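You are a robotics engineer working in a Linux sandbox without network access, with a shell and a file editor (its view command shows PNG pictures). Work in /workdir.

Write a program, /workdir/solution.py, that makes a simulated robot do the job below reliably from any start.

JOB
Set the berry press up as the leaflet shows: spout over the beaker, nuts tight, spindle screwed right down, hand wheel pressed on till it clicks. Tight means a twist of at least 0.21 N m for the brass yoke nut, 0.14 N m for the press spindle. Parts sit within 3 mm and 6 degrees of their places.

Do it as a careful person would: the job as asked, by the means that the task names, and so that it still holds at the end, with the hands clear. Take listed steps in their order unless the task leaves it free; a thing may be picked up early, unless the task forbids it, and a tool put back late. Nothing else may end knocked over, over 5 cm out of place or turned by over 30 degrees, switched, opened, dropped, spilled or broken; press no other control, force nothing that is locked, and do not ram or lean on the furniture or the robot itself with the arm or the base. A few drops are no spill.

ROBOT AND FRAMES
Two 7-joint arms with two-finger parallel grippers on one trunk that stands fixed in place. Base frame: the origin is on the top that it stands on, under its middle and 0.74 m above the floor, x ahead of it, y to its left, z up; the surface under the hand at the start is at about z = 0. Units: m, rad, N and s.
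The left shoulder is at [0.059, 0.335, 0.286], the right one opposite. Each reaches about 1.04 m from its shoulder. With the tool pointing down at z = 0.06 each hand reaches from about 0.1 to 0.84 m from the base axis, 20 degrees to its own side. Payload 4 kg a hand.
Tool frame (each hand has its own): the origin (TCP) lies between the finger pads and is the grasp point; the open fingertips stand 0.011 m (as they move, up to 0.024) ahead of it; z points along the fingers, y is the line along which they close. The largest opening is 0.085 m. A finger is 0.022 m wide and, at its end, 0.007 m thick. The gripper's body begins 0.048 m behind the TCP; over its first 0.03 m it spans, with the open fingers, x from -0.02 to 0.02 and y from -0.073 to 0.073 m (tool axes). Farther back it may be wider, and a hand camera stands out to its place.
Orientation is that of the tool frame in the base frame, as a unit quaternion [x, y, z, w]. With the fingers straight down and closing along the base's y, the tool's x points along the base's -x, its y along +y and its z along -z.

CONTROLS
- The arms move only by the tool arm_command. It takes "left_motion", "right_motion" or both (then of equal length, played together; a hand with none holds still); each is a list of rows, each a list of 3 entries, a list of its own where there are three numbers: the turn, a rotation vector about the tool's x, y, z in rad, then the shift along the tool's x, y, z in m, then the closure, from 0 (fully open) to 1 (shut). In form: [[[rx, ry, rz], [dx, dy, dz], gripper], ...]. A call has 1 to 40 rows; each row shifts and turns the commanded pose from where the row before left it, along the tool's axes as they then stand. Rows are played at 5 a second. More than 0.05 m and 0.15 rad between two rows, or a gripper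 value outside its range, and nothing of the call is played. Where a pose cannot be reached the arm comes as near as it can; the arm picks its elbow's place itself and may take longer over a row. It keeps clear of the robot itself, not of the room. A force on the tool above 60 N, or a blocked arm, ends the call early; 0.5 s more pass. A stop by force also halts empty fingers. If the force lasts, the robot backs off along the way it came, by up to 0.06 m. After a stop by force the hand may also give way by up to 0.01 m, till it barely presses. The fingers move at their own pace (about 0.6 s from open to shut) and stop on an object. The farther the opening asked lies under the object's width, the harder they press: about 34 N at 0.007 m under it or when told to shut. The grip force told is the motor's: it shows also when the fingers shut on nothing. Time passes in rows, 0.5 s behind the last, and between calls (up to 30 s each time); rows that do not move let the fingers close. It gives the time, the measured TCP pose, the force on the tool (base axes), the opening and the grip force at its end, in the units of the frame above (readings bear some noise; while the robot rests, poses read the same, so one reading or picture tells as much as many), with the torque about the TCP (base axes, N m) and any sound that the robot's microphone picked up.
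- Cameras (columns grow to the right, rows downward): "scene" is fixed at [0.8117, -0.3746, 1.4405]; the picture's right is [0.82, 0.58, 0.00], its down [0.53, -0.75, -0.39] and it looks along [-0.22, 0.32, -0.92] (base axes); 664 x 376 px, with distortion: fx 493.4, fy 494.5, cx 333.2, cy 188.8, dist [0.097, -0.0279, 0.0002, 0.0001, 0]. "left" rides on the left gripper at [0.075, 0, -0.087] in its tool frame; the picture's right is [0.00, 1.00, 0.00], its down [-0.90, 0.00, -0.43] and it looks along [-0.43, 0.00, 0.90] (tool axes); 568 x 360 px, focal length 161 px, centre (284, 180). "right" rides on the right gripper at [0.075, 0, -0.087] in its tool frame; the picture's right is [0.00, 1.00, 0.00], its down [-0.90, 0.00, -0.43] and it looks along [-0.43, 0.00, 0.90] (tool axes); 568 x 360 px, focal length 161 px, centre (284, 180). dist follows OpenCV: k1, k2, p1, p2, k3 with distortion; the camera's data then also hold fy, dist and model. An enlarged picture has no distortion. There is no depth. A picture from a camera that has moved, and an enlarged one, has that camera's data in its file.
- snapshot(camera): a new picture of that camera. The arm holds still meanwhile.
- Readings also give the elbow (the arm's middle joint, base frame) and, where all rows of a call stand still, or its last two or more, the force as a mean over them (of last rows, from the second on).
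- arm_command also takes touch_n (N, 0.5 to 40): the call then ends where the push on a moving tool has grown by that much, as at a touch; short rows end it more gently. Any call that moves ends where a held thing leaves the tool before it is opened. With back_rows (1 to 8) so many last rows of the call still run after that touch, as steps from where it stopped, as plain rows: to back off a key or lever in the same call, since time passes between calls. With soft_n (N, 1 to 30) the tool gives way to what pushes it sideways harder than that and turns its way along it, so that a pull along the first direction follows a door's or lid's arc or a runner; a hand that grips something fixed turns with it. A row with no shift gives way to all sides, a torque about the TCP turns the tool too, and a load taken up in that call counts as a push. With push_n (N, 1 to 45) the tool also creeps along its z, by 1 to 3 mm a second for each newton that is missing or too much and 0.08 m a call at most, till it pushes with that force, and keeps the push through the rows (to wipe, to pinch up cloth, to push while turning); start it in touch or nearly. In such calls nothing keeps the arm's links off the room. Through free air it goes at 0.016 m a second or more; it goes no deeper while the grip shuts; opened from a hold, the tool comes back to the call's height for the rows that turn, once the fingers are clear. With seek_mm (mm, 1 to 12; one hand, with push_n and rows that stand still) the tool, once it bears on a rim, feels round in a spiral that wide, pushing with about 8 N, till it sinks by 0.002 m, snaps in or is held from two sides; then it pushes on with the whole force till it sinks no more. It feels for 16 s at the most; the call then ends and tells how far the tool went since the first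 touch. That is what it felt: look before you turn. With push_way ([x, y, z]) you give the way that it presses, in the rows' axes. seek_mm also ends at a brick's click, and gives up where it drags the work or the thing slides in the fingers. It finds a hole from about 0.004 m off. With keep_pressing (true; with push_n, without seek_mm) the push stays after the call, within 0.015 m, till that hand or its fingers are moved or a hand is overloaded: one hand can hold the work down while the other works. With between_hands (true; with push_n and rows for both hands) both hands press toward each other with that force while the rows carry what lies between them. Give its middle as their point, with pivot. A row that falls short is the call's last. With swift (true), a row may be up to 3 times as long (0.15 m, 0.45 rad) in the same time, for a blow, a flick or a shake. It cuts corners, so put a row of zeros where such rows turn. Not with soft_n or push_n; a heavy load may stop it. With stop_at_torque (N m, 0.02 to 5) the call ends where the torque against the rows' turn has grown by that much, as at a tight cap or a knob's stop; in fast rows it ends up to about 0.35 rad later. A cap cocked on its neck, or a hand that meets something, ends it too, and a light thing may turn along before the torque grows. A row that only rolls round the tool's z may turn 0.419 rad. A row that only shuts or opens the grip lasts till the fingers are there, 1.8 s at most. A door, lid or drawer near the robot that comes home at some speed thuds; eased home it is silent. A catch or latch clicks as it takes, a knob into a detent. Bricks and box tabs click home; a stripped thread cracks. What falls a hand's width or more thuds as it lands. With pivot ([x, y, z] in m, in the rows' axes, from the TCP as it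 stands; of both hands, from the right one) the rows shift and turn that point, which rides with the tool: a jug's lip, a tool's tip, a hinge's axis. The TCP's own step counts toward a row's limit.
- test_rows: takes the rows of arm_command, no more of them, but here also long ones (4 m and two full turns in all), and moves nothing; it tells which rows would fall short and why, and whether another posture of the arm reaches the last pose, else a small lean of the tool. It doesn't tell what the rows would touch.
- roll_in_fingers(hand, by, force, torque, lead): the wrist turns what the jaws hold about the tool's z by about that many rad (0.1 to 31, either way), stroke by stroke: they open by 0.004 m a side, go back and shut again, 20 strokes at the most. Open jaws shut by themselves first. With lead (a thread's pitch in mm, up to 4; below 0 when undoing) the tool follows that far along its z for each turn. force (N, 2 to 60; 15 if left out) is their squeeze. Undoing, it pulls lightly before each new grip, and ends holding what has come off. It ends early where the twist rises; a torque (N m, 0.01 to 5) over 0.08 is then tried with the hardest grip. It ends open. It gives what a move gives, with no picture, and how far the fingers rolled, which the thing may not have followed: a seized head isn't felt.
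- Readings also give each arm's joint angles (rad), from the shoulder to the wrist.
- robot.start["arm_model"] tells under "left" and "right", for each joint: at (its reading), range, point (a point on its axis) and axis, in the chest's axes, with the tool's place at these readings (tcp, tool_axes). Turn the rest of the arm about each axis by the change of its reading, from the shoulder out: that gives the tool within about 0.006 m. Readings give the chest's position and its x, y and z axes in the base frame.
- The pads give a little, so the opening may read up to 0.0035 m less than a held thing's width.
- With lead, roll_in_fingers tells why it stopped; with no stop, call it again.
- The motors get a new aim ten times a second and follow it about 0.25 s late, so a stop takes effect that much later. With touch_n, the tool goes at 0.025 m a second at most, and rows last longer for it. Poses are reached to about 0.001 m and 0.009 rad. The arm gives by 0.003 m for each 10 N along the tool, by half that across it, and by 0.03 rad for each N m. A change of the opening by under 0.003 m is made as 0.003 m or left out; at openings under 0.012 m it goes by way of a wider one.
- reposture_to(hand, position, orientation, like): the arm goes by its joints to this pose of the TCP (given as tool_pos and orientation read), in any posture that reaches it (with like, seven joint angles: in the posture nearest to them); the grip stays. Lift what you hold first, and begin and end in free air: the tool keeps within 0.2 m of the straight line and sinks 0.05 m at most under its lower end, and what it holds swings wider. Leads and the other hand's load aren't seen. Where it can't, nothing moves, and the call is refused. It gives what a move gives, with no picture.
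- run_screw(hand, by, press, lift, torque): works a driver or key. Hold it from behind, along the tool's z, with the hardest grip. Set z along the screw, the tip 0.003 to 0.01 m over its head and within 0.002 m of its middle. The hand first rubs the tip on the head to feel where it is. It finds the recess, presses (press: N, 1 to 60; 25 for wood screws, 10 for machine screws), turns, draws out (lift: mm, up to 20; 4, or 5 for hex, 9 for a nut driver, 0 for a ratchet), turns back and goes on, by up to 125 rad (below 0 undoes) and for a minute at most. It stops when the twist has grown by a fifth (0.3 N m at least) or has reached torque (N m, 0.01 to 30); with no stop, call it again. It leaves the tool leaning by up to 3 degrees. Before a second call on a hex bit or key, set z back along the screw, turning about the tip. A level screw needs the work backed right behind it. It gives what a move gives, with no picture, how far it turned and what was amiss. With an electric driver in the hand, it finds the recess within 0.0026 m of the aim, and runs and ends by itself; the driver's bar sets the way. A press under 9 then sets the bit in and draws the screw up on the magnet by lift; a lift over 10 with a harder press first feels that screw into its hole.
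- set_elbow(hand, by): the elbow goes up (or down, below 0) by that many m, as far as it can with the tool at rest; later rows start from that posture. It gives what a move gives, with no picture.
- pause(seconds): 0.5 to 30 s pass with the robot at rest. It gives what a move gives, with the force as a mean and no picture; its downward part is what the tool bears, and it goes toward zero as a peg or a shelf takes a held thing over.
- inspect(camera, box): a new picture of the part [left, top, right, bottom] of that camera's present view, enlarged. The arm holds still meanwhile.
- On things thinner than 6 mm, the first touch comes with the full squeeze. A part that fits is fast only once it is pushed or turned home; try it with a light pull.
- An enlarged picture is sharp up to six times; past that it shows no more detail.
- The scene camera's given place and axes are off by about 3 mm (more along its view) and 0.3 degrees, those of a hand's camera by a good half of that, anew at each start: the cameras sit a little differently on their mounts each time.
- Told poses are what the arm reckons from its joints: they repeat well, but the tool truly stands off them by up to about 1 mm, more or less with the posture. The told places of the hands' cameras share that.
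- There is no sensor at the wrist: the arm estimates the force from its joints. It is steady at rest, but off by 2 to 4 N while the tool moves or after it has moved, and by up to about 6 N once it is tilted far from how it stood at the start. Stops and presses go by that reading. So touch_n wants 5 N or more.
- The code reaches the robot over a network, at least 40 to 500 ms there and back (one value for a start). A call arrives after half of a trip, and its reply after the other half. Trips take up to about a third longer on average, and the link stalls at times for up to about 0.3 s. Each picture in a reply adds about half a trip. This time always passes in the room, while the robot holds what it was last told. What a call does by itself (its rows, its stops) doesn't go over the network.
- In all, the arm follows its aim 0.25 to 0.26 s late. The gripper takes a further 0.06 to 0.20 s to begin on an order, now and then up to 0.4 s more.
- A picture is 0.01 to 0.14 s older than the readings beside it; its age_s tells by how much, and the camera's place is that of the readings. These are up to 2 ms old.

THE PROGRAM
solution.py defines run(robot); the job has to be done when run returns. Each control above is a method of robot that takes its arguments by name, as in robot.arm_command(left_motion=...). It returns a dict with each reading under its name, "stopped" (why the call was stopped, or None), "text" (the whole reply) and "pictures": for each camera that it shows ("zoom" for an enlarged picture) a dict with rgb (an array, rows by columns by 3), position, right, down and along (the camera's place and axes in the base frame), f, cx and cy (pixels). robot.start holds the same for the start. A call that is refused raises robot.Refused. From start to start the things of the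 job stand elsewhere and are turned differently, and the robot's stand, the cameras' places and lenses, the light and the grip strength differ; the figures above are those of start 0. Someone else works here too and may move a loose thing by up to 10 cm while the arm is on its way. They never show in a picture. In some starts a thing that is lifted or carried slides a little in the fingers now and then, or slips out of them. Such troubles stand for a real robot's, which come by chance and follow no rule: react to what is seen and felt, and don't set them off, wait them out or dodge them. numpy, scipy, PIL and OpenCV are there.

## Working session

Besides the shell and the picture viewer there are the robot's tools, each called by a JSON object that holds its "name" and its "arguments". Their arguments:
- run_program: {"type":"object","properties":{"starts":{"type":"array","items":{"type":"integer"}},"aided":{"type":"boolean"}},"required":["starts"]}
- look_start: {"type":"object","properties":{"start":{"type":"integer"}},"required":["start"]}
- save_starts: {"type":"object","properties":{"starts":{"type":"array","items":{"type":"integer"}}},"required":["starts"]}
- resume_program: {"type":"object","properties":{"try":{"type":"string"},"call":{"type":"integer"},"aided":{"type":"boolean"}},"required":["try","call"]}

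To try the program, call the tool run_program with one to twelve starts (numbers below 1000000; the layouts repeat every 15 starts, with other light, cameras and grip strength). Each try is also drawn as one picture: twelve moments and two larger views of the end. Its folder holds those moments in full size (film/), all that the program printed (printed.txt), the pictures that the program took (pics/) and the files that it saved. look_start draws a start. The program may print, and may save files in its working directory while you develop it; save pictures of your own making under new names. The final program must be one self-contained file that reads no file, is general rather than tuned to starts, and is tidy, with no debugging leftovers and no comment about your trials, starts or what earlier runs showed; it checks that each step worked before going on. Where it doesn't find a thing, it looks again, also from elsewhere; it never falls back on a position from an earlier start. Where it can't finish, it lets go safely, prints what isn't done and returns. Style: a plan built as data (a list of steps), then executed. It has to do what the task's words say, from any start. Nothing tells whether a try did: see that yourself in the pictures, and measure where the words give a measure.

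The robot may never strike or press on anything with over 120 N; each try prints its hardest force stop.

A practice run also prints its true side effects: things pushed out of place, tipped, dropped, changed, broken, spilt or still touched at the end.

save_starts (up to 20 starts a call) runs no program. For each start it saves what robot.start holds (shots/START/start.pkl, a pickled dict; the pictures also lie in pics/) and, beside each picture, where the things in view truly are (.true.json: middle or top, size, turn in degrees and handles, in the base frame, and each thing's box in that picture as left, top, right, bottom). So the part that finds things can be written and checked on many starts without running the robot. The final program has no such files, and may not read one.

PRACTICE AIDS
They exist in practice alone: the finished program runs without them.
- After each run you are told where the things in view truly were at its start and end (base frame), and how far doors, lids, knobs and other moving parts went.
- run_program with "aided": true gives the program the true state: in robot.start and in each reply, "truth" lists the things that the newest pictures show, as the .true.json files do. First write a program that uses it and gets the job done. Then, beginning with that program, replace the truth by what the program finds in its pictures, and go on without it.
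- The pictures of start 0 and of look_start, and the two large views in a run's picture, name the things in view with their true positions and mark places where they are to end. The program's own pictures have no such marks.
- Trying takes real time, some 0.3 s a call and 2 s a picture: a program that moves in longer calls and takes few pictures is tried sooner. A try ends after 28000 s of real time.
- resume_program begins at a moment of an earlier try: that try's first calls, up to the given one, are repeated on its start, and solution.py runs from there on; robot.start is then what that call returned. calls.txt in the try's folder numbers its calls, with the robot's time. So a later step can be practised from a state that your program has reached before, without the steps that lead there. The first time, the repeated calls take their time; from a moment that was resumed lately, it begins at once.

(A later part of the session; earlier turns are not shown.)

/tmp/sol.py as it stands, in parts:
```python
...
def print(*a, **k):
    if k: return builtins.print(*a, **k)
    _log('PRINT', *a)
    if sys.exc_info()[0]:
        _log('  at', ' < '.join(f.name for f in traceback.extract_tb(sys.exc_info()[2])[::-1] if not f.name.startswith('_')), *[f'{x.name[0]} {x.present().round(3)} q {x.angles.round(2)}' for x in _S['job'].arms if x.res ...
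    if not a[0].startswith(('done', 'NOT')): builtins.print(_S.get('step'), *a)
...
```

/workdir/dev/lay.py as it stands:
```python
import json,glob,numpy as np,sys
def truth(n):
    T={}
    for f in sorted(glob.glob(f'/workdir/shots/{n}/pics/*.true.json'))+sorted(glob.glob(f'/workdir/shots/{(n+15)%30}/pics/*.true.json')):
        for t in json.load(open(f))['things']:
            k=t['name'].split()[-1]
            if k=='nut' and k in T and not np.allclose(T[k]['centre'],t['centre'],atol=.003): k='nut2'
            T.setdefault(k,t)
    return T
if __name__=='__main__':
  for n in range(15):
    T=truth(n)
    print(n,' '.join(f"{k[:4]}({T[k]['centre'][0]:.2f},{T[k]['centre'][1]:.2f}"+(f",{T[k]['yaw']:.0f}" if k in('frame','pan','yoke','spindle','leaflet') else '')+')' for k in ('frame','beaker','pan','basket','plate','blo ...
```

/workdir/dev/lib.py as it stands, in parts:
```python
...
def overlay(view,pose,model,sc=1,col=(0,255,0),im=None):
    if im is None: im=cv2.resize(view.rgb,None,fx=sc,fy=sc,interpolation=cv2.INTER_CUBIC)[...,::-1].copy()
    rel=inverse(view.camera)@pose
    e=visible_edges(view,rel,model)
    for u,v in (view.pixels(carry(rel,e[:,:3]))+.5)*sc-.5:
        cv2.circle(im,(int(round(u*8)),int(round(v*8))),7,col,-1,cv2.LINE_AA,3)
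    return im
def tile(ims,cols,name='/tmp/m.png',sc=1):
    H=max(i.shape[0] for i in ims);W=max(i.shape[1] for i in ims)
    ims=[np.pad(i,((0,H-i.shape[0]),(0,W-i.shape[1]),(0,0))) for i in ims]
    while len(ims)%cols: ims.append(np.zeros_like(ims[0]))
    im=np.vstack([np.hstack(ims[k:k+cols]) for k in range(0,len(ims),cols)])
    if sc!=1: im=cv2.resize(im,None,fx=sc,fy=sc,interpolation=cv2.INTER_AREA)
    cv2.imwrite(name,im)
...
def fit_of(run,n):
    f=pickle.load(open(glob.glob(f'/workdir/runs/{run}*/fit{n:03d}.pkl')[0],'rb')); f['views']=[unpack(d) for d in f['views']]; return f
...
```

```bash
cd /workdir; cat dev/lib.py dev/harness.py dev/ed.py; cat dev/ld.py
```

```text
import sys,pickle,glob,os
src=''.join(open(f).read() for f in sorted(glob.glob('/workdir/src/[a-y]_*.py')))
open('/tmp/_lib.py','w').write(src)
exec(compile(src,'/tmp/_lib.py','exec'))
np.set_printoptions(precision=4, suppress=True, linewidth=200)
def oldfix(f):
    f=pickle.load(open('/workdir/dev/'+f,'rb')); return LENS@rigid(np.r_[f[:3],-f[3:6]])
def lview(l,lens):
    return View(l[4],l[2]@lens,l[2],l[3])
def overlay(view,pose,model,sc=1,col=(0,255,0),im=None):
    if im is None: im=cv2.resize(view.rgb,None,fx=sc,fy=sc,interpolation=cv2.INTER_CUBIC)[...,::-1].copy()
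    rel=inverse(view.camera)@pose
    e=visible_edges(view,rel,model)
    for u,v in (view.pixels(carry(rel,e[:,:3]))+.5)*sc-.5:
        cv2.circle(im,(int(round(u*8)),int(round(v*8))),7,col,-1,cv2.LINE_AA,3)
    return im
def tile(ims,cols,name='/tmp/m.png',sc=1):
    H=max(i.shape[0] for i in ims);W=max(i.shape[1] for i in ims)
    ims=[np.pad(i,((0,H-i.shape[0]),(0,W-i.shape[1]),(0,0))) for i in ims]
    while len(ims)%cols: ims.append(np.zeros_like(ims[0]))
    im=np.vstack([np.hstack(ims[k:k+cols]) for k in range(0,len(ims),cols)])
    if sc!=1: im=cv2.resize(im,None,fx=sc,fy=sc,interpolation=cv2.INTER_AREA)
    cv2.imwrite(name,im)
def unwrap(view,pose,z0,z1,r,res=1e-4):
    eye=(inverse(pose)@view.camera)[:3,3]; s=np.array([-eye[1],eye[0],0]); s/=norm(s)
    Z,S=np.meshgrid(np.arange(z0,z1,res),np.arange(-r,r,res))
    P=S[...,None]*s+Z[...,None]*UP
    im=view.sample(view.rgb,view.pixels(carry(inverse(view.camera)@pose,P.reshape(-1,3)).reshape(P.shape)))[...,::-1].copy()
    for z in np.arange(np.ceil(z0/.005)*.005,z1,.005): cv2.line(im,(int(round((z-z0)/res)),0),(int(round((z-z0)/res)),8+6*(round(z/.005)%2==0)),(255,0,0),1)
    return im
sys.path.insert(0,'/workdir/dev')
from lay import truth as truth_of
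def start_of(n): return pickle.load(open(f'/workdir/shots/{n}/start.pkl','rb'))
def tool_of(st,h):
    P=np.eye(4); P[:3,:3]=Rotation.from_quat(st[h+'_orientation']).as_matrix(); P[:3,3]=st[h+'_tool_pos']; return P
def tpose(T,k):
    t=T[k]; P=at(t['centre'][0],t['centre'][1],0,np.radians(t['yaw']))
    return P@at(y={'frame':0.035,'pan':0.0135}.get(k,0))
def old_views(tag):
    L=pickle.load(open('/workdir/runs/005_start4/log.pkl','rb')); out=[]
    for l in L:
        if l[0]==tag:
            P=np.eye(4); P[:3,3]=l[2][0]; P[:3,:3]=l[2][1]
            out.append(View(l[3],P@oldfix('fix4b.pkl' if l[1][0]=='r' else 'fix4l.pkl'),P,.085))
    return out
def refine(views,make,g0,pose,names=None,reach=.001,yaw=False):
    """make(g)->model; per-view xy offsets with prior"""
    g=np.array(g0,float); n=len(g); x=np.zeros(n+3+2*len(views)); x[:n]=g
    def rel(x,i): return inverse(views[i].camera)@pose@at(x[n]+x[n+3+2*i],x[n+1]+x[n+4+2*i],0,x[n+2])
    for w in (2,1.5,1,.7,.5):
        F=[];M=[]
        for i,v in enumerate(views):
            eye=inverse(rel(x,i))[:3,3]; e=make(x[:n])(eye); m=v.shows(carry(rel(x,i),e[:,:3])); M.append((eye,m)); F.append(v.find_edges(rel(x,i),e[m],reach*w))
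        res=lambda x:np.concatenate([((v.pixels(carry(rel(x,i),make(x[:n])(M[i][0])[M[i][1],:3]))-F[i][0])*F[i][1]).sum(1)*F[i][2] for i,v in enumerate(views)])
        ok=np.concatenate([f[3] for f in F])
        for it in range(3):
            r=res(x); W=ok/(1+(r/(reach*w/4))**2)/(1.5e-4**2)/8
            J=np.array([(res(x+1e-5*e)-r)/1e-5 for e in np.eye(len(x))]).T
            st=np.r_[[.002]*n,.003,.003,.03 if yaw else 1e-6,[.0003]*(2*len(views))]**-2; x0=np.r_[g0,np.zeros(len(x)-n)]
            x-=np.linalg.solve(J.T*W@J+np.diag(st),J.T*W@r+st*(x-x0))
    print('g',np.round(x[:n]*1000,2),'pose',x[n:n+3],'support',(ok&(abs(r)<3e-4)).mean().round(2))
    return x[:n],pose@at(x[n],x[n+1],0,x[n+2])
KINDS={k:v for k,v in list(globals().items()) if isinstance(v,Kind)}
def unpack(d):
    v=View(dict(rgb=cv2.imdecode(d['png'],1),f=d['focal'][0],fy=d['focal'][1],cx=d['centre'][0]+.5,cy=d['centre'][1]+.5,dist=d['bend']),d['camera'],d['tool'],d['opening'],[Thing(KINDS[k],p) for k,p in d['screens']])
    for k,x in d.get('more',{}).items(): setattr(v,k,x)
    return v
def fit_of(run,n):
    f=pickle.load(open(glob.glob(f'/workdir/runs/{run}*/fit{n:03d}.pkl')[0],'rb')); f['views']=[unpack(d) for d in f['views']]; return f
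import re
def all_fits(pattern,want=lambda f:True):
    for p in sorted(glob.glob(f'/workdir/runs/{pattern}/fit*.pkl')):
        f=pickle.load(open(p,'rb'))
        if 'kind' in f and want(f):
            f['views']=[unpack(d) for d in f['views']]; f['id']=p.split('/')[-2].replace('_start','_')+':'+str(int(p[-7:-4])); yield f
def true_pose(f,near=None):
    K=KINDS[f['kind']]; near=f['pose'] if near is None else near; off=[0,{FRAME:-.035,PAN:-.0135}.get(K,0),K.height/2]
    ts=[t for t in f['truth'] if t['name'].split()[-1]==K.name.split()[-1]]
    if not ts: return None
    t=min(ts,key=lambda t:norm(t['centre']-carry(near,[off])[0]))
    if K.round: P=near.copy(); P[:3,3]+=t['centre']-carry(near,[off])[0]; return P
    y=np.radians(t['yaw']); y=yaw_of(near)+wrap((y-yaw_of(near))*len(K.turns))/len(K.turns)
    return at(*t['centre'],y)@at(*-np.array(off))


# ================= development harness (not part of the final program) =================
import pickle, time, traceback, sys
np.set_printoptions(precision=4, suppress=True, linewidth=200)
_S = dict(job=None, n=0, calls=0, truth=[])
_KINDS = {k: v for k, v in list(globals().items()) if isinstance(v, Kind)}
def _kname(kind): return next(k for k, v in _KINDS.items() if v is kind)
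def _log(*a):
    j = _S['job']
    with open('log.txt', 'a') as f: print(f"[{_S['calls']:3d} {j.readings['t'] if j else 0:6.1f}]", *a, file=f)
import builtins
def print(*a, **k):
    if k: return builtins.print(*a, **k)
    _log('PRINT', *a)
    if sys.exc_info()[0]:
        _log('  at', ' < '.join(f.name for f in traceback.extract_tb(sys.exc_info()[2])[::-1] if not f.name.startswith('_')), *[f'{x.name[0]} {x.present().round(3)} q {x.angles.round(2)}' for x in _S['job'].arms if x.rest is None or norm(x.present() - x.rest) > .02])
    if not a[0].startswith(('done', 'NOT')): builtins.print(_S.get('step'), *a)
class _Proxy:
    def __init__(s, robot, start): s._r = robot; s.start = start; s.Refused = robot.Refused
    def __getattr__(s, name):
        def call(**k):
            _S['calls'] += 1
            r = getattr(s._r, name)(**k)
            if r.get('truth'): _S['truth'] = r['truth']
            extra = [l for l in r['text'].split('\n') if not l.startswith(('left_', 'right_', 'chest', 't:')) and 'joints allow a turn' not in l]
            if name == 'test_rows':
                if 'every row is in reach' not in r: _log('TEST', r['text'][:300].replace('\n', ' | '))
            elif name not in ('inspect', 'snapshot') and ([l for l in extra if not l.startswith(('stops so far', 'hardest press'))] or r['stopped']):
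                extra = [l.replace('the force on the tool changed by as much as was asked', 'TOUCH').split('; the commanded pose')[0] for l in extra]
                h = k.get('hand') or ('left' if 'left_motion' in k else 'right')
                _log('  said', name, h[0], ' | '.join(extra)[:260], 'F', r[h + '_wrist_force'], 'z', r[h + '_tool_pos'][2], *(['elb', r[h + '_elbow'], 'q7', r[h + '_joint angles'][6], r[h + '_tool_pos'][:2], r[h + '_opening'], r[h + '_moment']] if name == 'roll_in_fingers' else []))
            return r
        return call
def _pack(v): return dict(png=cv2.imencode('.png', v.rgb)[1], focal=v.focal, centre=v.centre, bend=v.bend, camera=v.camera, tool=v.tool, opening=v.opening, screens=[], more=dict(depths=v.depths))
def _save(tag, views, **k):
    _S['n'] += 1
    pickle.dump(dict(tag=tag, views=[_pack(v) for v in views], truth=_S['truth'], **k), open(f"fit{_S['n']:03d}.pkl", 'wb'))
    return _S['n']
def _err(kind, pose):
    c = carry(pose, [[0, {FRAME: -0.035, PAN: -0.0135}.get(kind, 0), kind.height / 2]])[0]
    ts = [t for t in _S['truth'] if t['name'].split()[-1] == kind.name.split()[-1]]
    if not ts: return ''
    t = min(ts, key=lambda t: norm(t['centre'] - c))
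    a = '' if kind.round else ' yaw %.1f' % np.degrees(wrap((yaw_of(pose) - np.radians(t['yaw'])) * len(kind.turns)) / len(kind.turns))
    return f"err {np.round((c - t['centre']) * 1000, 1)}{a} tilt {np.degrees(lean_of(pose)):.1f}/{t['tilt']}"
def _caller():
    n = sys._getframe(2).f_code.co_name
    return {'fit_loose': 'locate', 'fit_seated': 'check_seat'}.get(n, n)
def _wrap_fit(name):
    f = globals()[name]
    def g(views, thing, *a, **k):
        _S['depth'] = _S.get('depth', 0) + 1
        pose, s = f(views, thing, *a, **k); _S['depth'] -= 1
        if not _S['depth'] and _caller() != 'bear_out':
            n = _save(name, views, kind=_kname(thing.kind), guess=thing.pose, pose=pose, support=s, step=_S.get('step'), caller=_caller())
            _log(f"  fit{n} {_caller()} {thing.kind.name} s={s:.2f} moved {np.round((pose[:3,3]-thing.pose[:3,3])*1000,1)} {np.degrees(norm(turn_of(inverse(pose)@thing.pose))):.1f}deg", _err(thing.kind, pose))
        return pose, s
    globals()[name] = g
for _n in ('fit_standing', 'fit_pan', 'fit_lying', 'fit_fallen'): _wrap_fit(_n)
_look = Arm.look
def _look2(s, *a, **k): _S['view'] = _look(s, *a, **k); return _S['view']
Arm.look = _look2
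_fl = fit_load
def fit_load(*a):
    r = _fl(*a); _S['sup'] = r[1]; return r
_ml = measure_load
def measure_load(arm, *a, **k):
    before, held = arm.load.pose, arm.held; ok = _ml(arm, *a, **k)
    n = _save('load', [_S['view']], kind=_kname(arm.load.kind), guess=before, pose=arm.load.pose, ok=ok, step=_S.get('step'), caller='load', nominal=inverse(arm.grip.pose))
    p = at(z=fingertip(arm.opening) - .008); d = inverse(p) @ arm.held @ arm.grip.pose @ p
    _log(f"  fit{n} load {arm.load.kind.name} ok={ok} {_S['sup']:.2f} open {arm.opening:.4f} off {np.round(d[:3,3]*1000,1)} {np.degrees(turn_of(d)).round(1)}", _err(arm.load.kind, arm.load.pose))
    return ok
_fp = Job.find_parts
def _fp2(s, survey):
    _fp(s, survey); n = _save('survey', survey.views, things={k: t.pose for k, t in s.parts.items()}, fixtures=[t.pose for t in s.fixtures])
    _log('survey', n, 'wall', s.fixtures[2].pose[:2, 3], np.degrees(yaw_of(s.fixtures[2].pose)).round(1))
    for k, t in s.parts.items(): _log('    ', k, t.pose[:2, 3], _err(t.kind, t.pose))
Job.find_parts = _fp2
_take = Job.take
def _take2(s, way, thing):
    _log(f"take {thing.kind.name} {way.arm.name} cost {way.cost:.2f} grasp {way.arm.stance(way.grasp(thing))} goal {way.arm.stance(way.goal @ way.grip.pose)}")
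    _take(s, way, thing); _log(f"  held {way.arm.opening:.4f} F {way.arm.reading('wrist_force')}")
Job.take = _take2
_lg = Job.let_go
def _lg2(arm):
    if arm.load: _log(f"  let go at z {arm.load.pose[2,3]:.4f} F {arm.reading('wrist_force')}")
    _lg(arm)
Job.let_go = staticmethod(_lg2)
_sink = Arm.sink
def _sink2(s, *a, **k):
    hit = _sink(s, *a, **k); _log(f"  sank hit={hit} z {(s.load.pose if s.load else s.pose)[2,3]:.4f}"); return hit
Arm.sink = _sink2
_rp = Arm.reposture
def _rp2(s, angles):
    e, t, p = s.reading('elbow'), s.readings['t'], s.pose; _rp(s, angles)
    if s.readings['t'] > t: _log(f"  tuck {s.name} {e} -> {s.reading('elbow')} off {abs(s.angles - angles).max():.2f} tool {1000 * norm(s.pose - p):.1f} in {s.readings['t'] - t:.1f}s", *([s.chain.place(s.chain.rolled(s.angles, 1.5))[1][3]] if sys._getframe(1).f_code.co_name == 'stand_over' else []))
Arm.reposture = _rp2
_co = carry_out
def carry_out(step, job):
    i = PLAN.index(step) if False else [s is step for s in _FULL].index(True); _S['step'] = i
    pickle.dump(dict(parts={k: (t.pose, t.fitted, t.examined) for k, t in job.parts.items()}, fixtures=[(_kname(t.kind), t.pose) for t in job.fixtures], ground=job.free_ground,
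                     arms=[(a.lens, a.rest, a.closure) for a in job.arms], start={k: job.start[k] for k in ('arm_model', 'chest position', 'chest axes')}, calls=_S['calls'], step=i), open(f'state{i}.pkl', 'wb'))
    _log(f'STEP {i} {step.words} (real {time.time() - _S["t0"]:.0f})')
    _co(step, job)
_FULL = list(PLAN)
_init = Job.__init__
def _init2(s, robot): _init(s, robot); _S['job'] = s
Job.__init__ = _init2
_run = run
def run(robot):
    _S.update(t0=time.time(), n=0, calls=0); start = dict(robot.start); first = 0
    if _RESUME:
        st = pickle.load(open(_RESUME, 'rb')); start.update(st['start']); first = st['step']; _S['calls'] = st['calls']
        def ready(s):
            s.fixtures = [Thing(_KINDS[k], p) for k, p in st['fixtures']]
            s.leaflet, s.wall = s.fixtures[1:]
            for k, v in st['parts'].items(): s.parts[k].pose, s.parts[k].fitted, s.parts[k].examined = v
            s.room.things = s.fixtures + list(s.parts.values()); s.free_ground = st['ground']
            for a, v in zip(s.arms, st['arms']): a.lens, a.rest, a.closure = v
        Job.get_ready = ready
    PLAN[:] = _FULL[first:_LAST]
    _run(_Proxy(robot, start)); _log(f'END (real {time.time() - _S["t0"]:.0f})')
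    T = robot.snapshot(camera='scene').get('truth') or []; F = [t for t in T if t['name'].endswith('frame')]
    if F:
        P = at(*F[0]['centre'][:2], 0, np.radians(F[0]['yaw'])) @ at(y=.035); out = []
        want = dict(beaker=(0, -.088, .0425), pan=(0, -.0135, .0935), basket=(0, 0, .1265), plate=(0, 0, .153), block=(0, 0, .166), yoke=(0, 0, .211), nut=(.078, 0, .2245), spindle=(0, 0, .231), wheel=(0, 0, .2755))
        for t in T:
            k = t['name'].split()[-1]
            if k in want:
                c = carry(inverse(P), [t['centre']])[0]; c[0] = abs(c[0]) if k == 'nut' else c[0]; e = (c - want[k]) * 1000
                out.append(f"{k[:3]} {norm(e[:2]):.1f}/{e[2]:.0f}" + (f"/{np.degrees(wrap(np.radians(t['yaw'] - F[0]['yaw']))):.0f}d" if k == 'pan' else '') + (f" t{t['tilt']}" if t['tilt'] else ''))
        _log('FINAL', ' '.join(out))
def edit(p,*pairs):
    s=open(p).read()
    for a,b in pairs:
        assert s.count(a)==1,(p,a,s.count(a))
        s=s.replace(a,b)
    open(p,'w').write(s)
def cut(p,a,b,new):
    s=open(p).read(); i=s.index(a); j=s.index(b,i) if b else len(s); open(p,'w').write(s[:i]+new+s[j:])
# ld.py OUT GLOB.. : snug and slid fits of all logged loads
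exec(open('/workdir/dev/lib.py').read())
def both(view,load,search):
    rec=[]; global fit_pose; fp=fit_pose
    def g(*a): r=fp(*a); rec.append(r); return r
    fit_pose=g; fit_load(view,load); fit_pose=fp; return rec
def cerr(f,pose):
    K=KINDS[f['kind']]; c=carry(pose,[[0,{PAN:-.0135}.get(K,0),K.height/2]])[0]
    ts=[t for t in f['truth'] if t['name'].split()[-1]==K.name.split()[-1]]
    return min((c-t['centre'] for t in ts),key=norm) if ts else np.full(3,np.nan)
if sys.argv[0].endswith('ld.py'):
    out=[]
    for pat in sys.argv[2:]:
        for f in all_fits(pat,lambda f:f['tag']=='load'):
            v=f['views'][0]; K=KINDS[f['kind']]; pads=v.tool@at(z=fingertip(v.opening)-.008)
            r=both(v,Thing(K,f['guess']),.01)
            out.append(dict(id=f['id'],kind=f['kind'],s=[x[1] for x in r],e=[cerr(f,x[0]) for x in r],logged=cerr(f,f['pose']),guess=cerr(f,f['guess']),move=[(x[0]@inverse(f['guess'])@pads)[:3,3]-pads[:3,3] for x in r],ang=[norm(turn_of(inverse(x[0])@f['guess'])) for x in r]))
    pickle.dump(out,open(sys.argv[1],'wb'))
```

```bash
cd /workdir; grep -n "STEP 10" -A48 runs/035_start100/log.txt | cut -c1-260
```

```text
176:[452 1036.2] STEP 10 stand the spindle in the yoke (real 1867)
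177-[462 1057.0]   fit60 examine spindle holder s=0.70 moved [ 1.2  3.4 -0.2] 0.2deg 
178-[462 1057.0]   fit61 locate spindle s=0.79 moved [4.3 1.5 0.6] 2.8deg err [0.3 0.6 0.2] tilt 78.1/78
179-[462 1057.0] take spindle left cost 0.73 grasp [ 0.6733  0.057   0.037   0.      0.0331 -1.5662] goal [ 0.4758 -0.2676  0.0322 -0.2608 -0.0735 -0.7499]
180-[465 1090.7]   fit62 locate spindle s=1.02 moved [-3.9  0.4 -0.3] 1.5deg err [-2.4  1.  -0.1] tilt 78.2/78
181-[467 1093.3]   fit63 locate spindle s=0.90 moved [3.4 0.2 0.3] 1.6deg err [-0.3  1.3  0.2] tilt 78.2/78
182-[473 1105.1]   held 0.0136 F [-0.4  2.2 -2.3]
183-[476 1112.4]   fit64 load spindle ok=True 0.78 open 0.0136 off [ 0.2  0.  -0.2] [ 0.   0.2 -0. ] err [0.5 0.2 0.5] tilt 85.0/84
184-[478 1115.5]   said arm_command l stopped in row 11 (left hand): TOUCH F [-3.3, 3.5, -1.6] z 0.0318
185-[478 1118.8]   sank hit=True z 0.0059
186-[478 1118.8]   let go at z 0.0059 F [-3.3  3.5 -1.6]
187-[491 1141.4]   fit65 locate spindle s=0.70 moved [ 1.   1.4 -1.7] 15.6deg err [ 0.  -1.  -0.5] tilt 84.1/84
188-[491 1141.4] take spindle left cost 0.12 grasp [ 0.4427 -0.2332  0.0292 -0.     -0.6816 -0.8395] goal [ 0.5023 -0.0033  0.2902 -0.      0.7854 -2.2995]
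189-[492 1145.2]   tuck left [0.077  0.3331 0.706 ] -> [0.0758 0.321  0.7059] off 0.09 tool 4.0 in 3.8s
190-[495 1150.1]   fit66 locate spindle s=0.70 moved [0.4 0.4 0.8] 0.4deg err [ 0.7 -0.4  0.3] tilt 84.1/84
191-[497 1152.7]   fit67 locate spindle s=0.74 moved [0.4 0.  0.2] 0.3deg err [ 0.9 -0.5  0.3] tilt 84.3/84
192-[503 1164.5]   held 0.0276 F [-1.3  1.2 -1.6]
193-[506 1170.9]   fit68 peek yoke s=0.83 moved [-0.3  1.5  0.3] 0.0deg err [-0.1  0.4  0.3] yaw 0.2 tilt 0.0/0
194-[507 1170.9]   fit69 load spindle ok=True 0.68 open 0.0276 off [-2.3  0.1  0.1] [-0.  -1.   0.1] err [0.6 1.2 1.7] tilt 0.9/4
195-[510 1173.6]   fit70 load spindle ok=True 0.48 open 0.0272 off [0.5 0.1 0.6] [-0.  -1.4  0.2] err [-1.1  0.2  2.7] tilt 0.4/3
196-[515 1184.3]   sank hit=False z 0.1930
197-[515 1184.3]   let go at z 0.1930 F [-3.7 -0.4  0.8]
198-[518 1188.4]   fit71 check_seat spindle s=0.12 moved [4.  4.4 0.2] 0.0deg err [ 3.9  4.8 14.2] tilt 0.0/1
199-[518 1188.4] PRINT   the spindle does not seem to sit in its place
200-[518 1188.4]   at check_seat < do < carry_out l [ 0.479 -0.027  0.324  0.     0.759 -2.296] q [ 1.07  0.72 -0.02  1.02  0.72  1.68  1.19]
201-[528 1209.6]   fit72 search_seat spindle s=0.21 moved [ 2.3 -1.1 -0.1] 0.0deg err [ 2.2 -0.7 13.9] tilt 0.0/1
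202-[563 1254.6]   fit73 follow_frame press frame s=0.43 moved [-0.1  0.1  0. ] 0.0deg err [-0.   0.3 -0.3] yaw -0.4 tilt 0.0/0
203-[563 1254.6] survey 74 wall [0.463 0.434] 0.0
204-[563 1254.6]      frame [0.5119 0.0093] err [-0.1 -0.6 -0.3] yaw -0.7 tilt 0.0/0
205-[563 1254.6]      yoke [0.5119 0.0094] err [-0.1  0.4  0. ] yaw 0.2 tilt 0.0/0
206-[563 1254.6]      basket [0.5129 0.0092] err [ 0.9 -0.8 -0.5] tilt 0.0/0
207-[563 1254.6]      wheel [0.924 0.04 ] err [-1.  -3.  -0.5] tilt 0.0/0
208-[563 1254.6]      pan [0.5125 0.0085] err [ 0.1 -1.  -0.5] yaw 0.6 tilt 0.0/0
209-[563 1254.6]      holder [0.712 0.112] 
210-[563 1254.6]      plate [0.5122 0.0083] err [ 0.2 -0.7  0. ] tilt 0.0/0
211-[563 1254.6]      block [0.5137 0.0081] err [ 0.7 -0.9  0.2] tilt 0.0/0
212-[563 1254.6]      beaker [ 0.5178 -0.0779] err [-0.2  0.1  0.5] tilt 0.0/0
213-[563 1254.6]      first nut [0.59   0.0145] err [-0.   0.5  0.5] tilt 0.0/0
214-[563 1254.6]      second nut [0.4346 0.0048] err [ 0.6 -0.2  0.5] tilt 0.0/0
215-[563 1254.6]      spindle [0.0593 0.2585] err [-424.7  288.3 -222.3] tilt 84.8/1
216-[571 1278.5]   fit75 locate spindle s=0.21 moved [44.1 63.5  2.5] 179.8deg err [-436.6  274.3 -219.2] tilt 84.1/1
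217-[571 1278.5] PRINT   the spindle is not where it was seen
218-[571 1278.5]   at locate < examine < choose_way < do < carry_out
219-[604 1320.9]   fit76 follow_frame press frame s=0.36 moved [-2.4 -0.6  0. ] 2.5deg err [ 0.7 -1.6 -0.3] yaw 1.5 tilt 0.0/0
220-[604 1320.9] survey 77 wall [0.463 0.434] 0.0
221-[604 1320.9]      frame [0.5119 0.0093] err [-0.1 -0.6 -0.3] yaw -0.7 tilt 0.0/0
222-[604 1320.9]      yoke [0.5119 0.0094] err [-0.1  0.4  0. ] yaw 0.2 tilt 0.0/0
223-[604 1320.9]      basket [0.5129 0.0092] err [ 0.9 -0.8 -0.5] tilt 0.0/0
224-[604 1320.9]      wheel [0.924 0.041] err [-1.  -2.  -0.5] tilt 0.0/0
```

```bash
cd /workdir; cat src/e_survey.py; cat src/f_room.py
```

```text
# ---------------------------------------------------------------------------------------------
# Finding things by their colours
# ---------------------------------------------------------------------------------------------

# Mean and spread of log(red / green), log(green / blue) and log(brightness), less the table's.
COLOURS = {
    "table": ((0.0, 0.005, -0.03), (0.02, 0.04, 0.12)),
    "shade": ((0.005, 0.01, -0.45), (0.03, 0.06, 0.22)),
    "wood": ((0.07, 0.14, -0.08), (0.03, 0.055, 0.16)),
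    "brass": ((0.1, 0.45, -0.2), (0.08, 0.16, 0.25)),
    "brown": ((0.27, 0.14, -0.75), (0.09, 0.1, 0.3)),
    "red": ((0.85, -0.05, -0.85), (0.28, 0.1, 0.33)),
    "pale": ((-0.04, -0.14, 0.0), (0.025, 0.055, 0.25)),
    "black": ((-0.02, -0.12, -1.45), (0.05, 0.09, 0.35)),
}
BUFF = np.array([0.085, 0.235, 5.2])
CELL = 0.004


def colour_shares(view):
    """For each pixel, how likely each of COLOURS is; all zero where the hand is in the way."""
    logs = np.log(cv2.GaussianBlur(view.rgb.astype(np.float32), (0, 0), 0.6) + 12)
    tints = np.dstack([logs[..., 0] - logs[..., 1], logs[..., 1] - logs[..., 2], logs.mean(2)])
    ground = carry(inverse(view.camera), grid(np.arange(0.1, 1.0, 0.008), span(0.4, 0.008), [0]))
    samples = view.sample(tints, view.pixels(ground[view.shows(ground)])[None])[0]
    table = BUFF
    for width in (2.5, 1.5, 1, 1, 1):
        weights = np.exp(-0.5 * (((samples - table) / (width * np.array([0.02, 0.025, 0.12]))) ** 2).sum(1))
        table = (weights @ samples + 1e-3 * table) / (weights.sum() + 1e-3)
    tints -= table.astype(np.float32)
    reddest = np.percentile(tints[..., 0], 99.7)
    tints[..., :2] *= np.clip(1.05 / reddest, 0.9, 1.35) if reddest > 0.55 else 1.0
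    plain = np.exp(-0.5 * (((tints - np.float32([0.005, 0.02, -0.05])) / np.float32([0.025, 0.04, 0.15])) ** 2).sum(2))
    sums = cv2.blur(cv2.blur(np.dstack([plain[..., None] * tints, plain]), (61, 61)), (61, 61))
    tints -= sums[..., :3] / (sums[..., 3:] + 0.15)
    odds = np.dstack([(1 + (((tints - np.float32(mean)) / np.float32(spread)) ** 2).sum(2) / 8) ** -5.5
                      / np.prod(spread) ** 0.5 for mean, spread in COLOURS.values()])
    free = cv2.resize(view.shows(view.rays).astype(np.float32), tuple(view.size.tolist()))
    return (odds / odds.sum(2, keepdims=True) * free[..., None]).astype(np.float32)


class Survey:
    """Plans of the table's colours at any height, drawn from several views."""

    def __init__(self, views):
        self.views = views
        self.cells = np.stack(np.meshgrid(np.arange(-0.1, 1.2, CELL), span(0.72, CELL), indexing="ij"), -1)
        self.leave_out([])
        self.shares = [colour_shares(view) for view in views]

    def leave_out(self, things):
        """From now on, leave out what these things hide."""
        self.plans = {}
        for view in self.views:
            view.screen(things)

    def plan(self, colours, z):
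        z = round(z / CELL) * CELL
        if z not in self.plans:
            points = np.dstack([self.cells, np.full(self.cells.shape[:2], z)])
            total = 0.0
            for view, shares in zip(self.views, self.shares):
                seen = carry(inverse(view.camera), points)
                spots, weights = view.pixels(seen), (view.unscreened(seen) / norm(seen, axis=-1)).astype(np.float32)
                total += np.dstack([view.sample(half, spots) for half in np.dsplit(shares, 2)]) * weights[..., None]
            self.plans[z] = total / (total.sum(2, keepdims=True) + 0.3)
        return sum(self.plans[z][..., list(COLOURS).index(name)] for name in colours.split())

    def share(self, colours, points):
        """How much of these colours the table's plane shows at points."""
        cells = np.round((points[..., :2] - self.cells[0, 0]) / CELL).astype(int)
        cells = np.clip(cells, 0, np.array(self.cells.shape[:2]) - 1)
        return self.plan(colours, 0.0)[cells[..., 0], cells[..., 1]]

    def find_leaflet(self):
        """The leaflet's pose, by its colours and the lines that are printed on it."""
        moves = rigid(lattice(x=span(0.03, 0.005), y=span(0.02, 0.005), rz=span(0.1, 0.025)))
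        found = []
        for pose, _ in self.candidates(LEAFLET, [], 12):
            scores = np.zeros(len(moves))
            for view in self.views:
                relative = inverse(view.camera) @ pose
                edges = visible_edges(view, relative, leaflet_edges)
                if len(edges):
                    scores += len(edges) * view.agreement(relative @ moves, edges, 0.002)
            found.append((scores.max(), pose @ moves[scores.argmax()]))
        return max(found, key=lambda pair: pair[0])[1]

    def find_wall(self, leaflet):
        """The wall, by where the table's colour ends behind the leaflet; it is taken to be a little nearer."""
        moves = lattice(y=np.arange(0.11, 0.17, 0.002), rz=span(0.14, 0.005))
        poses, line = leaflet @ rigid(moves), grid(span(0.5, 0.02), [0], [0])
        scores = -0.2 * abs(moves[:, 5]) - 2.0 * abs(moves[:, 1] - 0.125)
        for view, away in itertools.product(self.views, (0.008, 0.02)):
            sides = [carry(inverse(view.camera) @ poses, line + step) for step in ([0, -away, 0], [0, 0, away])]
            table, wall = (view.sample(view.blueness, view.pixels(points)) for points in sides)
            scores += (np.clip(wall - table, -0.3, 0.3) * view.shows(sides[0]) * view.shows(sides[1])).sum(1)
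        return poses[scores.argmax()] @ at(y=-0.005)

    def follow_frame(self, frame):
        """The frame's pose by its edges, round about where it was."""
        views = self.nearest(frame.pose, base_edges)
        trials = lattice(x=span(0.11, 0.007), y=span(0.11, 0.007), rz=span(0.8, 0.07))
        pose, _ = fit_pose(views, skeleton_edges, frame.pose, [0.1, 0.1, 0, 0, 0, 1], trials, None, 0.006)
        return fit_standing(views, Thing(FRAME, pose), 0.003, skeleton_edges, 0.03, sink=0.0)

    def match(self, kind):
        """For each cell, how well the kind's looks fit there at best, and at which yaw."""
        plans = [self.plan(colours, z) for colours, z, _ in kind.looks]
        period = 2 * np.pi / (1 if kind is SPINDLE else len(kind.turns))
        yaws = np.arange(0, period, np.radians(7.5)) if period > 1 else [0.0]
        best, best_yaw = np.zeros((2, *self.cells.shape[:2]))
        for yaw in yaws:
            score = 1.0
            for plan, (_, _, points) in zip(plans, kind.looks):
                spots = np.round(points @ at(yaw=yaw)[:2, :2].T / CELL).astype(int)
                half = abs(spots).max()
                kernel = np.zeros((2 * half + 1, 2 * half + 1), np.float32)
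                np.add.at(kernel, tuple((spots + half).T), 1 / len(spots))
                score = score * (cv2.filter2D(plan, -1, kernel, borderType=cv2.BORDER_CONSTANT) + 0.002)
            best_yaw[score > best] = yaw
            best = np.maximum(best, score)
        return best ** (1 / len(plans)), best_yaw

    def nearest(self, pose, model):
        """The hands' nearest views that show most of a model's edges."""
        views = []
        for view in sorted(self.views, key=lambda view: norm(view.camera[:3, 3] - pose[:3, 3])):
            relative = inverse(view.camera) @ pose
            share = len(visible_edges(view, relative, model)) / len(model(inverse(relative)[:3, 3]))
            if view.tool is not None and share > 0.6:
                views.append(view)
        return views[:4]

    def bear_out(self, thing):
        """The pose near by at which a thing's edges fit the views best, and how well."""
        kind, pose = thing.kind, thing.pose
        model = {PAN: rim_edges, SPINDLE: spindle_outline}.get(kind, kind.edges)
        views = self.nearest(pose, model)
        if not views:
            return pose, 0.2
        if kind is SPINDLE:
            pose, support = fit_lying(views, thing, 0.014)
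            return pose, max(support, 0.0) * len(views) / (len(views) + 0.3)
        middle = at(*thing.points(model).mean(0))
        steps = span(0.027 if kind is PAN else 0.015, 0.003)
        trials = lattice(x=steps, y=steps, rz=span(0.1 if kind in (FRAME, YOKE, HOLDER) else 0.0, 0.05))
        trials = middle @ rigid(trials) @ inverse(middle) @ pose
        scores = 0.0
        for view in views:
            edges = visible_edges(view, inverse(view.camera) @ pose, model)
            scores = scores + view.agreement(inverse(view.camera) @ trials, edges[::len(edges) // 60 + 1], 0.001)
        return trials[scores.argmax()], max(scores.max(), 0.0) / (len(views) + 0.3)

    def candidates(self, kind, others, count):
        """The poses on the table, beside the other things, at which the kind's colours fit best, with their scores."""
        scores, yaws = self.match(kind)
        ground = np.dstack([self.cells, np.full(scores.shape, 0.008)])
        for other in others:
            if {kind, other.kind} != {SPINDLE, HOLDER}:
                scores[other.distance(ground) < 0.005] = 0
        for _ in range(count):
            cell = np.unravel_index(scores.argmax(), scores.shape)
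            pose = at(*self.cells[cell], yaw=yaws[cell])
            yield pose @ LYING if kind is SPINDLE else pose, scores[cell]
            scores[norm(self.cells - self.cells[cell], axis=2) < max(0.028, kind.radius / 5)] = 0

    def find(self, thing, others):
        """The likeliest pose of a thing by colours and edges, rather near to where it was, and not where it was missed."""
        found = []
        for pose, colours in self.candidates(thing.kind, others, 12):
            pose, edges = self.bear_out(replace(thing, pose=pose))
            near = 1 + np.exp(-(norm(pose[:2, 3] - thing.pose[:2, 3]) / 0.13) ** 2) / 2
            doubts = sum(norm(pose[:3, 3] - spot) < 0.015 for spot in thing.missed_at)
            found.append((colours ** 2 * (edges + 0.15) * near * 0.75 ** doubts, pose))
        return max(found, key=lambda pair: pair[0])[1]


# ---------------------------------------------------------------------------------------------
# The room: where a hand may go, and by which route
# ---------------------------------------------------------------------------------------------

HOVER = 0.09
ROOMY, NARROW = 0.025, 0.008
WRIST = np.array([[0, 0, -0.15, 0.0]])


class Room:
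    def __init__(self, arms):
        self.arms = arms
        self.things = []

    def obstacles(self, arm, *left_out):
        return ([thing for thing in self.things if thing is not arm.load and thing not in left_out]
                + [other.body() for other in self.arms if other is not arm])

    @staticmethod
    def clearance(balls, obstacles):
        """For each set of balls, the least gap to the obstacles; the table may be come closer to."""
        points, radii = balls[..., :3], balls[..., 3]
        gaps = np.minimum(10 * (points[..., 2] - radii - 0.0012), 0.05)
        for thing in obstacles:
            middle = carry(thing.pose, [[0, 0, thing.kind.height / 2]])[0]
            near = ((points - middle) ** 2).sum(-1) < (np.hypot(thing.kind.radius, thing.kind.height / 2) + 0.1) ** 2
            if near.any():
                gaps[near] = np.minimum(gaps[near], thing.distance(points[near]) - radii[near])
        return gaps.min(-1)

    def costs(self, arm, poses, opening, obstacles, backs=(0.0,), lifts=(), least=0.002):
        """How awkward each pose of the tool is, with its way out backwards and upwards; inf where it won't do."""
        stances = arm.stance(poses)
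        ease = arm.ease(stances)
        costs = np.full(ease.shape, np.inf)
        fit = (ease > 0) & (poses[..., 2, 2] < -0.4)
        poses = poses[fit]
        if len(poses):
            shifted = np.array([poses @ at(z=-back) for back in backs] + [raised(poses, lift) for lift in lifts])
            gap = self.clearance(placed(shifted, hand_balls(opening)), obstacles).min(0)
            gap = np.minimum(gap, self.clearance(link_balls(arm.shoulder, arm.elbow(poses), arm.wrist(poses)),
                                                 obstacles) - 0.01)
            costs[fit] = np.where(gap > least, 0.06 * arm.twist(stances[fit]) ** 2 + 0.8 * np.exp(-gap / 0.008)
                                  + 0.3 * np.exp(-ease[fit] / 0.025), np.inf)
        return costs

    @staticmethod
    def postures(arm, angles, obstacles, stroke=0.0):
        """A few joint angles for one pose of the tool; those that keep the elbow up and well clear come first."""
        chain = arm.chain
        postures = list(chain.swings(angles))
        ends = [[chain.rolled(posture, side * stroke / 2) for posture in postures] for side in (1, -1) if stroke]
        elbows = np.array([[chain.place(posture)[1][3] for posture in stage] for stage in [postures, *ends]])
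        gaps = np.min([thing.distance(elbows) for thing in obstacles], axis=(0, 1)) - ELBOW
        costs = norm(elbows - arm.elbow(chain.place(angles)[0]), axis=2).max(0) + 0.25 * np.exp(-gaps / 0.04)
        costs += [np.exp(-chain.slack(posture) / 0.05) for posture in postures]
        costs[0] -= 0.02 if stroke else 0.06
        chosen = []
        for index in costs.argsort():
            if (gaps[index] > 0 or not index) and all(norm(postures[index] - other) > 0.3 for other in chosen):
                chosen.append(postures[index])
        return chosen[:4] or [angles]

    def trace(self, arm, postures, stances, balls, obstacles, want):
        """The joint angles at both ends of a path, if it keeps a gap of want, or about what it has at an end."""
        path = np.vstack([stances[0], between(stances, 0.015, 0.12)])
        poses = tool_pose(path)
        ease = arm.ease(path)
        if ease.min() < min(0.0, ease[0] - 0.003, ease[-1] - 0.003):
            return None

        def keeps(gaps, ends):
            needs = [min(gaps[end], 0.8 * gaps[end], 0.8 * want) - 0.002
                     + 0.15 * norm(path[:, :2] - path[end, :2], axis=1)
                     + 0.006 * norm(path[:, 3:] - path[end, 3:], axis=1) for end in ends]
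            return (gaps >= np.minimum(want, np.min(needs, axis=0))).all() and gaps[-1] > -0.002

        if keeps(self.clearance(placed(poses, balls), obstacles), (0, -1)):
            for angles in postures:
                tracked = arm.chain.track(angles, poses)
                if tracked and keeps(self.clearance(link_balls(arm.shoulder, *tracked[1:]), obstacles), (0,)):
                    return angles, tracked[0][-1]
        return None

    def routes(self, arm, angles, start, end, balls, obstacles):
        """Clear routes between two stances, with the joint angles at both ends; short and roomy ones first."""
        ways = [[start, end]]
        for height in (0.16, 0.22, 0.28, 0.34, 0.4, 0.46):
            up, down = (arm.within_reach(np.r_[s[:2], max(s[2], height), s[3:]]) for s in (start, end))
            ways += [[start, up, down, end], [start, up, end], [start, down, end]]
            for x, y in ((0.26, 0), (0.4, 0), (0.4, 0.18), (0.4, -0.18), (0.55, 0.1), (0.38, 0.36)):
                first, last = (np.r_[x, y * arm.side, height, s[3:]] for s in (start, end))
                ways += [[start, up, (first + last) / 2, down, end], [start, first, last, down, end],
                         [start, up, first, last, end], [start, (first + last) / 2, end]]
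        ways.sort(key=lambda way: norm(np.diff(way, axis=0) * [1, 1, 1, 0.1, 0.1, 0.05], axis=1).sum())
        free = self.clearance(placed(tool_pose(start), balls), obstacles) > 0.012
        postures = self.postures(arm, angles, obstacles) if free else [angles]
        for want in (ROOMY, NARROW):
            traces = ((way[1:], self.trace(arm, postures, way, balls, obstacles, want)) for way in ways)
            yield from ((route, *ends) for route, ends in traces if ends)

    @staticmethod
    def outline(opening, load=None, held=None):
        balls = hand_balls(opening)
        return np.vstack([balls, placed(held, load.kind.balls)]) if load else balls

    def travel(self, arm, stance):
        """Move an arm, with what it holds, to a stance."""
        opening = arm.opening if arm.load else max(arm.opening, (1 - arm.closure) * FULL_OPENING)
        balls, obstacles = self.outline(opening, arm.load, arm.held), self.obstacles(arm)
        if self.clearance(placed(arm.pose, balls), obstacles) < 0:
            arm.withdraw(raised(arm.pose, 0.04), 0.008)
        routes = self.routes(arm, arm.angles, arm.present(), stance, balls, obstacles)
        for route, angles, _ in itertools.islice(routes, 12):
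            arm.reposture(angles)
            if arm.can_follow(route):
                return arm.follow(route, 0.03 if arm.load else 0.045)
        raise NoRoute(f"the {arm.name} arm has no free route")

    def choose_rest(self, arm, frame):
        """A stance in which the arm is out of the way."""
        bearings = arm.side * np.radians(np.arange(-30, 26, 5))
        stances = np.array([[*(arm.shoulder[:2] + 0.33 * np.array([np.cos(b), np.sin(b)])), 0.38, 0, 0, b]
                            for b in bearings])
        poses = tool_pose(stances)
        gaps = self.clearance(placed(poses, hand_balls(FULL_OPENING)), self.things)
        arm.rest = stances[(10 * gaps + norm(stances[:, :2] - frame[:2, 3], axis=1)).argmax()]

    def viewpoints(self, arm, spot, distance):
        """Stances from which the camera sees a spot from about that far, the handiest first."""
        turns = lattice(rz=np.radians(np.arange(0, 360, 20)))[:, None] + lattice(ry=np.radians([0, 15, -15, 30, 45]))
        poses = at(*spot) @ rigid(turns * [0, 0, 0, 0, 0, 1]) @ rigid(turns * [0, 0, 0, 0, 1, 0])
        poses = poses.reshape(-1, 4, 4) @ DOWN @ at(x=-0.05, z=0.087 - distance)
        costs = self.costs(arm, poses, FULL_OPENING, self.obstacles(arm), least=ROOMY) + 1 + poses[:, 2, 2]
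        return [(costs[i], arm.stance(poses[i])) for i in costs.argsort() if costs[i] < np.inf]


@dataclass(eq=False)
class Way:
    """One way to move a part: the arm, the grip, the part's turn about its axis, and where it is to stand."""
    cost: float
    arm: Arm
    grip: Grip
    turn: np.ndarray
    goal: np.ndarray

    def grasp(self, thing):
        return thing.pose @ self.turn @ self.grip.pose


class Planner:
    """Chooses arms and grips to take one thing from where it is to somewhere else."""

    def __init__(self, room, thing):
        self.room, self.thing, self.kind = room, thing, thing.kind
        self.turns = rigid(lattice(rz=self.kind.turns))
        self.obstacles = {arm: room.obstacles(arm, thing) for arm in room.arms}

    def costs(self, arm, pose, grips, fitting=False):
        """Costs by grip and by turn, to take the thing from a pose or to put it there."""
        poses = pose @ self.turns @ np.array([grip.pose for grip in grips])[:, None]
        openings = np.array([grip.width + 0.01 if fitting else grip.gap for grip in grips])
        costs = np.empty(poses.shape[:2])
        for opening in set(openings):
            costs[openings == opening] = self.room.costs(arm, poses[openings == opening], opening, self.obstacles[arm],
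                                                         (0, 0.015, 0.03, 0.05), (0.02, 0.04))
        return costs + np.array([grip.cost for grip in grips])[:, None] / 2

    def ways(self, start, goal, fitting):
        grips = [grip for grip in self.kind.grips if grip.seats or not fitting]
        ways = []
        for arm in self.room.arms:
            takes, puts = self.costs(arm, start, grips), self.costs(arm, goal, grips, fitting)
            for grip, take, put in zip(grips, takes, puts):
                ways += [Way(take[i] + put[j], arm, grip, self.turns[i], goal @ self.turns[j])
                         for i in take.argsort()[:3] for j in put.argsort()[:3] if take[i] + put[j] < np.inf]
        return sorted(ways, key=lambda way: way.cost)

    def works(self, way, above):
        """Whether routes exist for the whole of a way."""
        arm, grip, room = way.arm, way.grip, self.room
        grasp = arm.stance(way.grasp(self.thing))
        goal = arm.stance(way.goal @ grip.pose)
        hover = arm.within_reach(arm.stance(tool_pose(grasp) @ at(z=-HOVER), grasp[5]))
        lift, over = (arm.within_reach(s + [0, 0, up, 0, 0, 0]) for s, up in ((grasp, HOVER), (goal, above)))
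        loaded = room.outline(grip.width, self.thing, inverse(grip.pose))
        angles, obstacles = arm.angles, self.obstacles[arm]
        for start, end, balls, then in ((arm.present(), hover, hand_balls(FULL_OPENING), [grasp, lift]),
                                        (lift, over, loaded, [goal])):
            routes = itertools.islice(room.routes(arm, angles, start, end, balls, obstacles), 1)
            ends = next((room.trace(arm, [after], [end, *then], WRIST, obstacles, NARROW) for *_, after in routes), None)
            if not ends:
                return False
            angles = ends[1]
        return True

    def first_that_works(self, ways, above, barred):
        ways = [way for way in ways if not any(norm(way.grasp(self.thing) - pose) < 0.02 for pose in barred)]
        return next((way for way in ways[:6] + ways[6:60:9] if self.works(way, above)), None)

    def direct(self, seat, above, barred):
        return self.first_that_works(self.ways(self.thing.pose, seat, True), above, barred)

    def aside(self, seat, spots, barred):
        """A way to a free spot of the table from which the thing can be taken to its seat."""
        ground = LYING if self.kind is SPINDLE else np.eye(4)
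        middle = at(x=-0.048) if self.kind is SPINDLE else np.eye(4)
        yaws = [0.0] if self.kind.round and self.kind is not SPINDLE else np.radians(np.arange(0, 360, 45))
        grips = [grip for grip in self.kind.grips if grip.seats]
        puts = {arm: self.costs(arm, seat, grips, True).min(1) for arm in self.room.arms}
        for some in np.array_split(spots, max(len(spots) // 3, 1)):
            ways = []
            for spot, yaw in itertools.product(some, yaws):
                goal = at(*spot, yaw=yaw) @ middle @ ground
                onward = min((self.costs(arm, goal, grips).min(1) + put).min() for arm, put in puts.items())
                if onward < np.inf:
                    ways += [replace(way, cost=way.cost + onward) for way in self.ways(self.thing.pose, goal, False)[:2]]
            way = self.first_that_works(sorted(ways, key=lambda way: way.cost), HOVER, barred)
            if way:
                return way
        return None
```

```bash
cd /workdir; cat > /tmp/t1.py <<'E'
exec(open('/workdir/dev/lib.py').read())
ims=[]
for n in (69,70,71):
    f=fit_of('035_start100',n); v=f['views'][0]
    print(n,[t for t in f['truth'] if 'spindle' in t['name']])
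    ims.append(overlay(v,f['pose'],spindle_edges if n<71 else head_edges,sc=1.6))
    ims.append(cv2.resize(v.rgb,None,fx=1.6,fy=1.6,interpolation=cv2.INTER_CUBIC)[...,::-1].copy())
tile(ims,2)
E
python3 /tmp/t1.py
```

```text
69 [{'name': 'press spindle', 'centre': [0.533, 0.044, 0.311], 'size': [0.028, 0.028, 0.096], 'yaw': -75.0, 'tilt': 4, 'foot_top_z': [0.261, 0.36]}, {'name': 'spindle holder', 'centre': [0.713, 0.112, 0.02], 'size': [0.08, 0.08, 0.04], 'yaw': -32.0, 'tilt': 0, 'foot_top_z': [0.0, 0.04]}]
70 [{'name': 'press spindle', 'centre': [0.512, 0.008, 0.277], 'size': [0.028, 0.028, 0.096], 'yaw': -75.0, 'tilt': 3, 'foot_top_z': [0.228, 0.326]}, {'name': 'spindle holder', 'centre': [0.713, 0.112, 0.02], 'size': [0.08, 0.08, 0.04], 'yaw': -32.0, 'tilt': 0, 'foot_top_z': [0.0, 0.04]}]
71 [{'name': 'press spindle', 'centre': [0.512, 0.009, 0.229], 'size': [0.028, 0.028, 0.096], 'yaw': -75.0, 'tilt': 1, 'foot_top_z': [0.181, 0.278]}, {'name': 'spindle holder', 'centre': [0.713, 0.112, 0.02], 'size': [0.08, 0.08, 0.04], 'yaw': -32.0, 'tilt': 0, 'foot_top_z': [0.0, 0.04]}]
```

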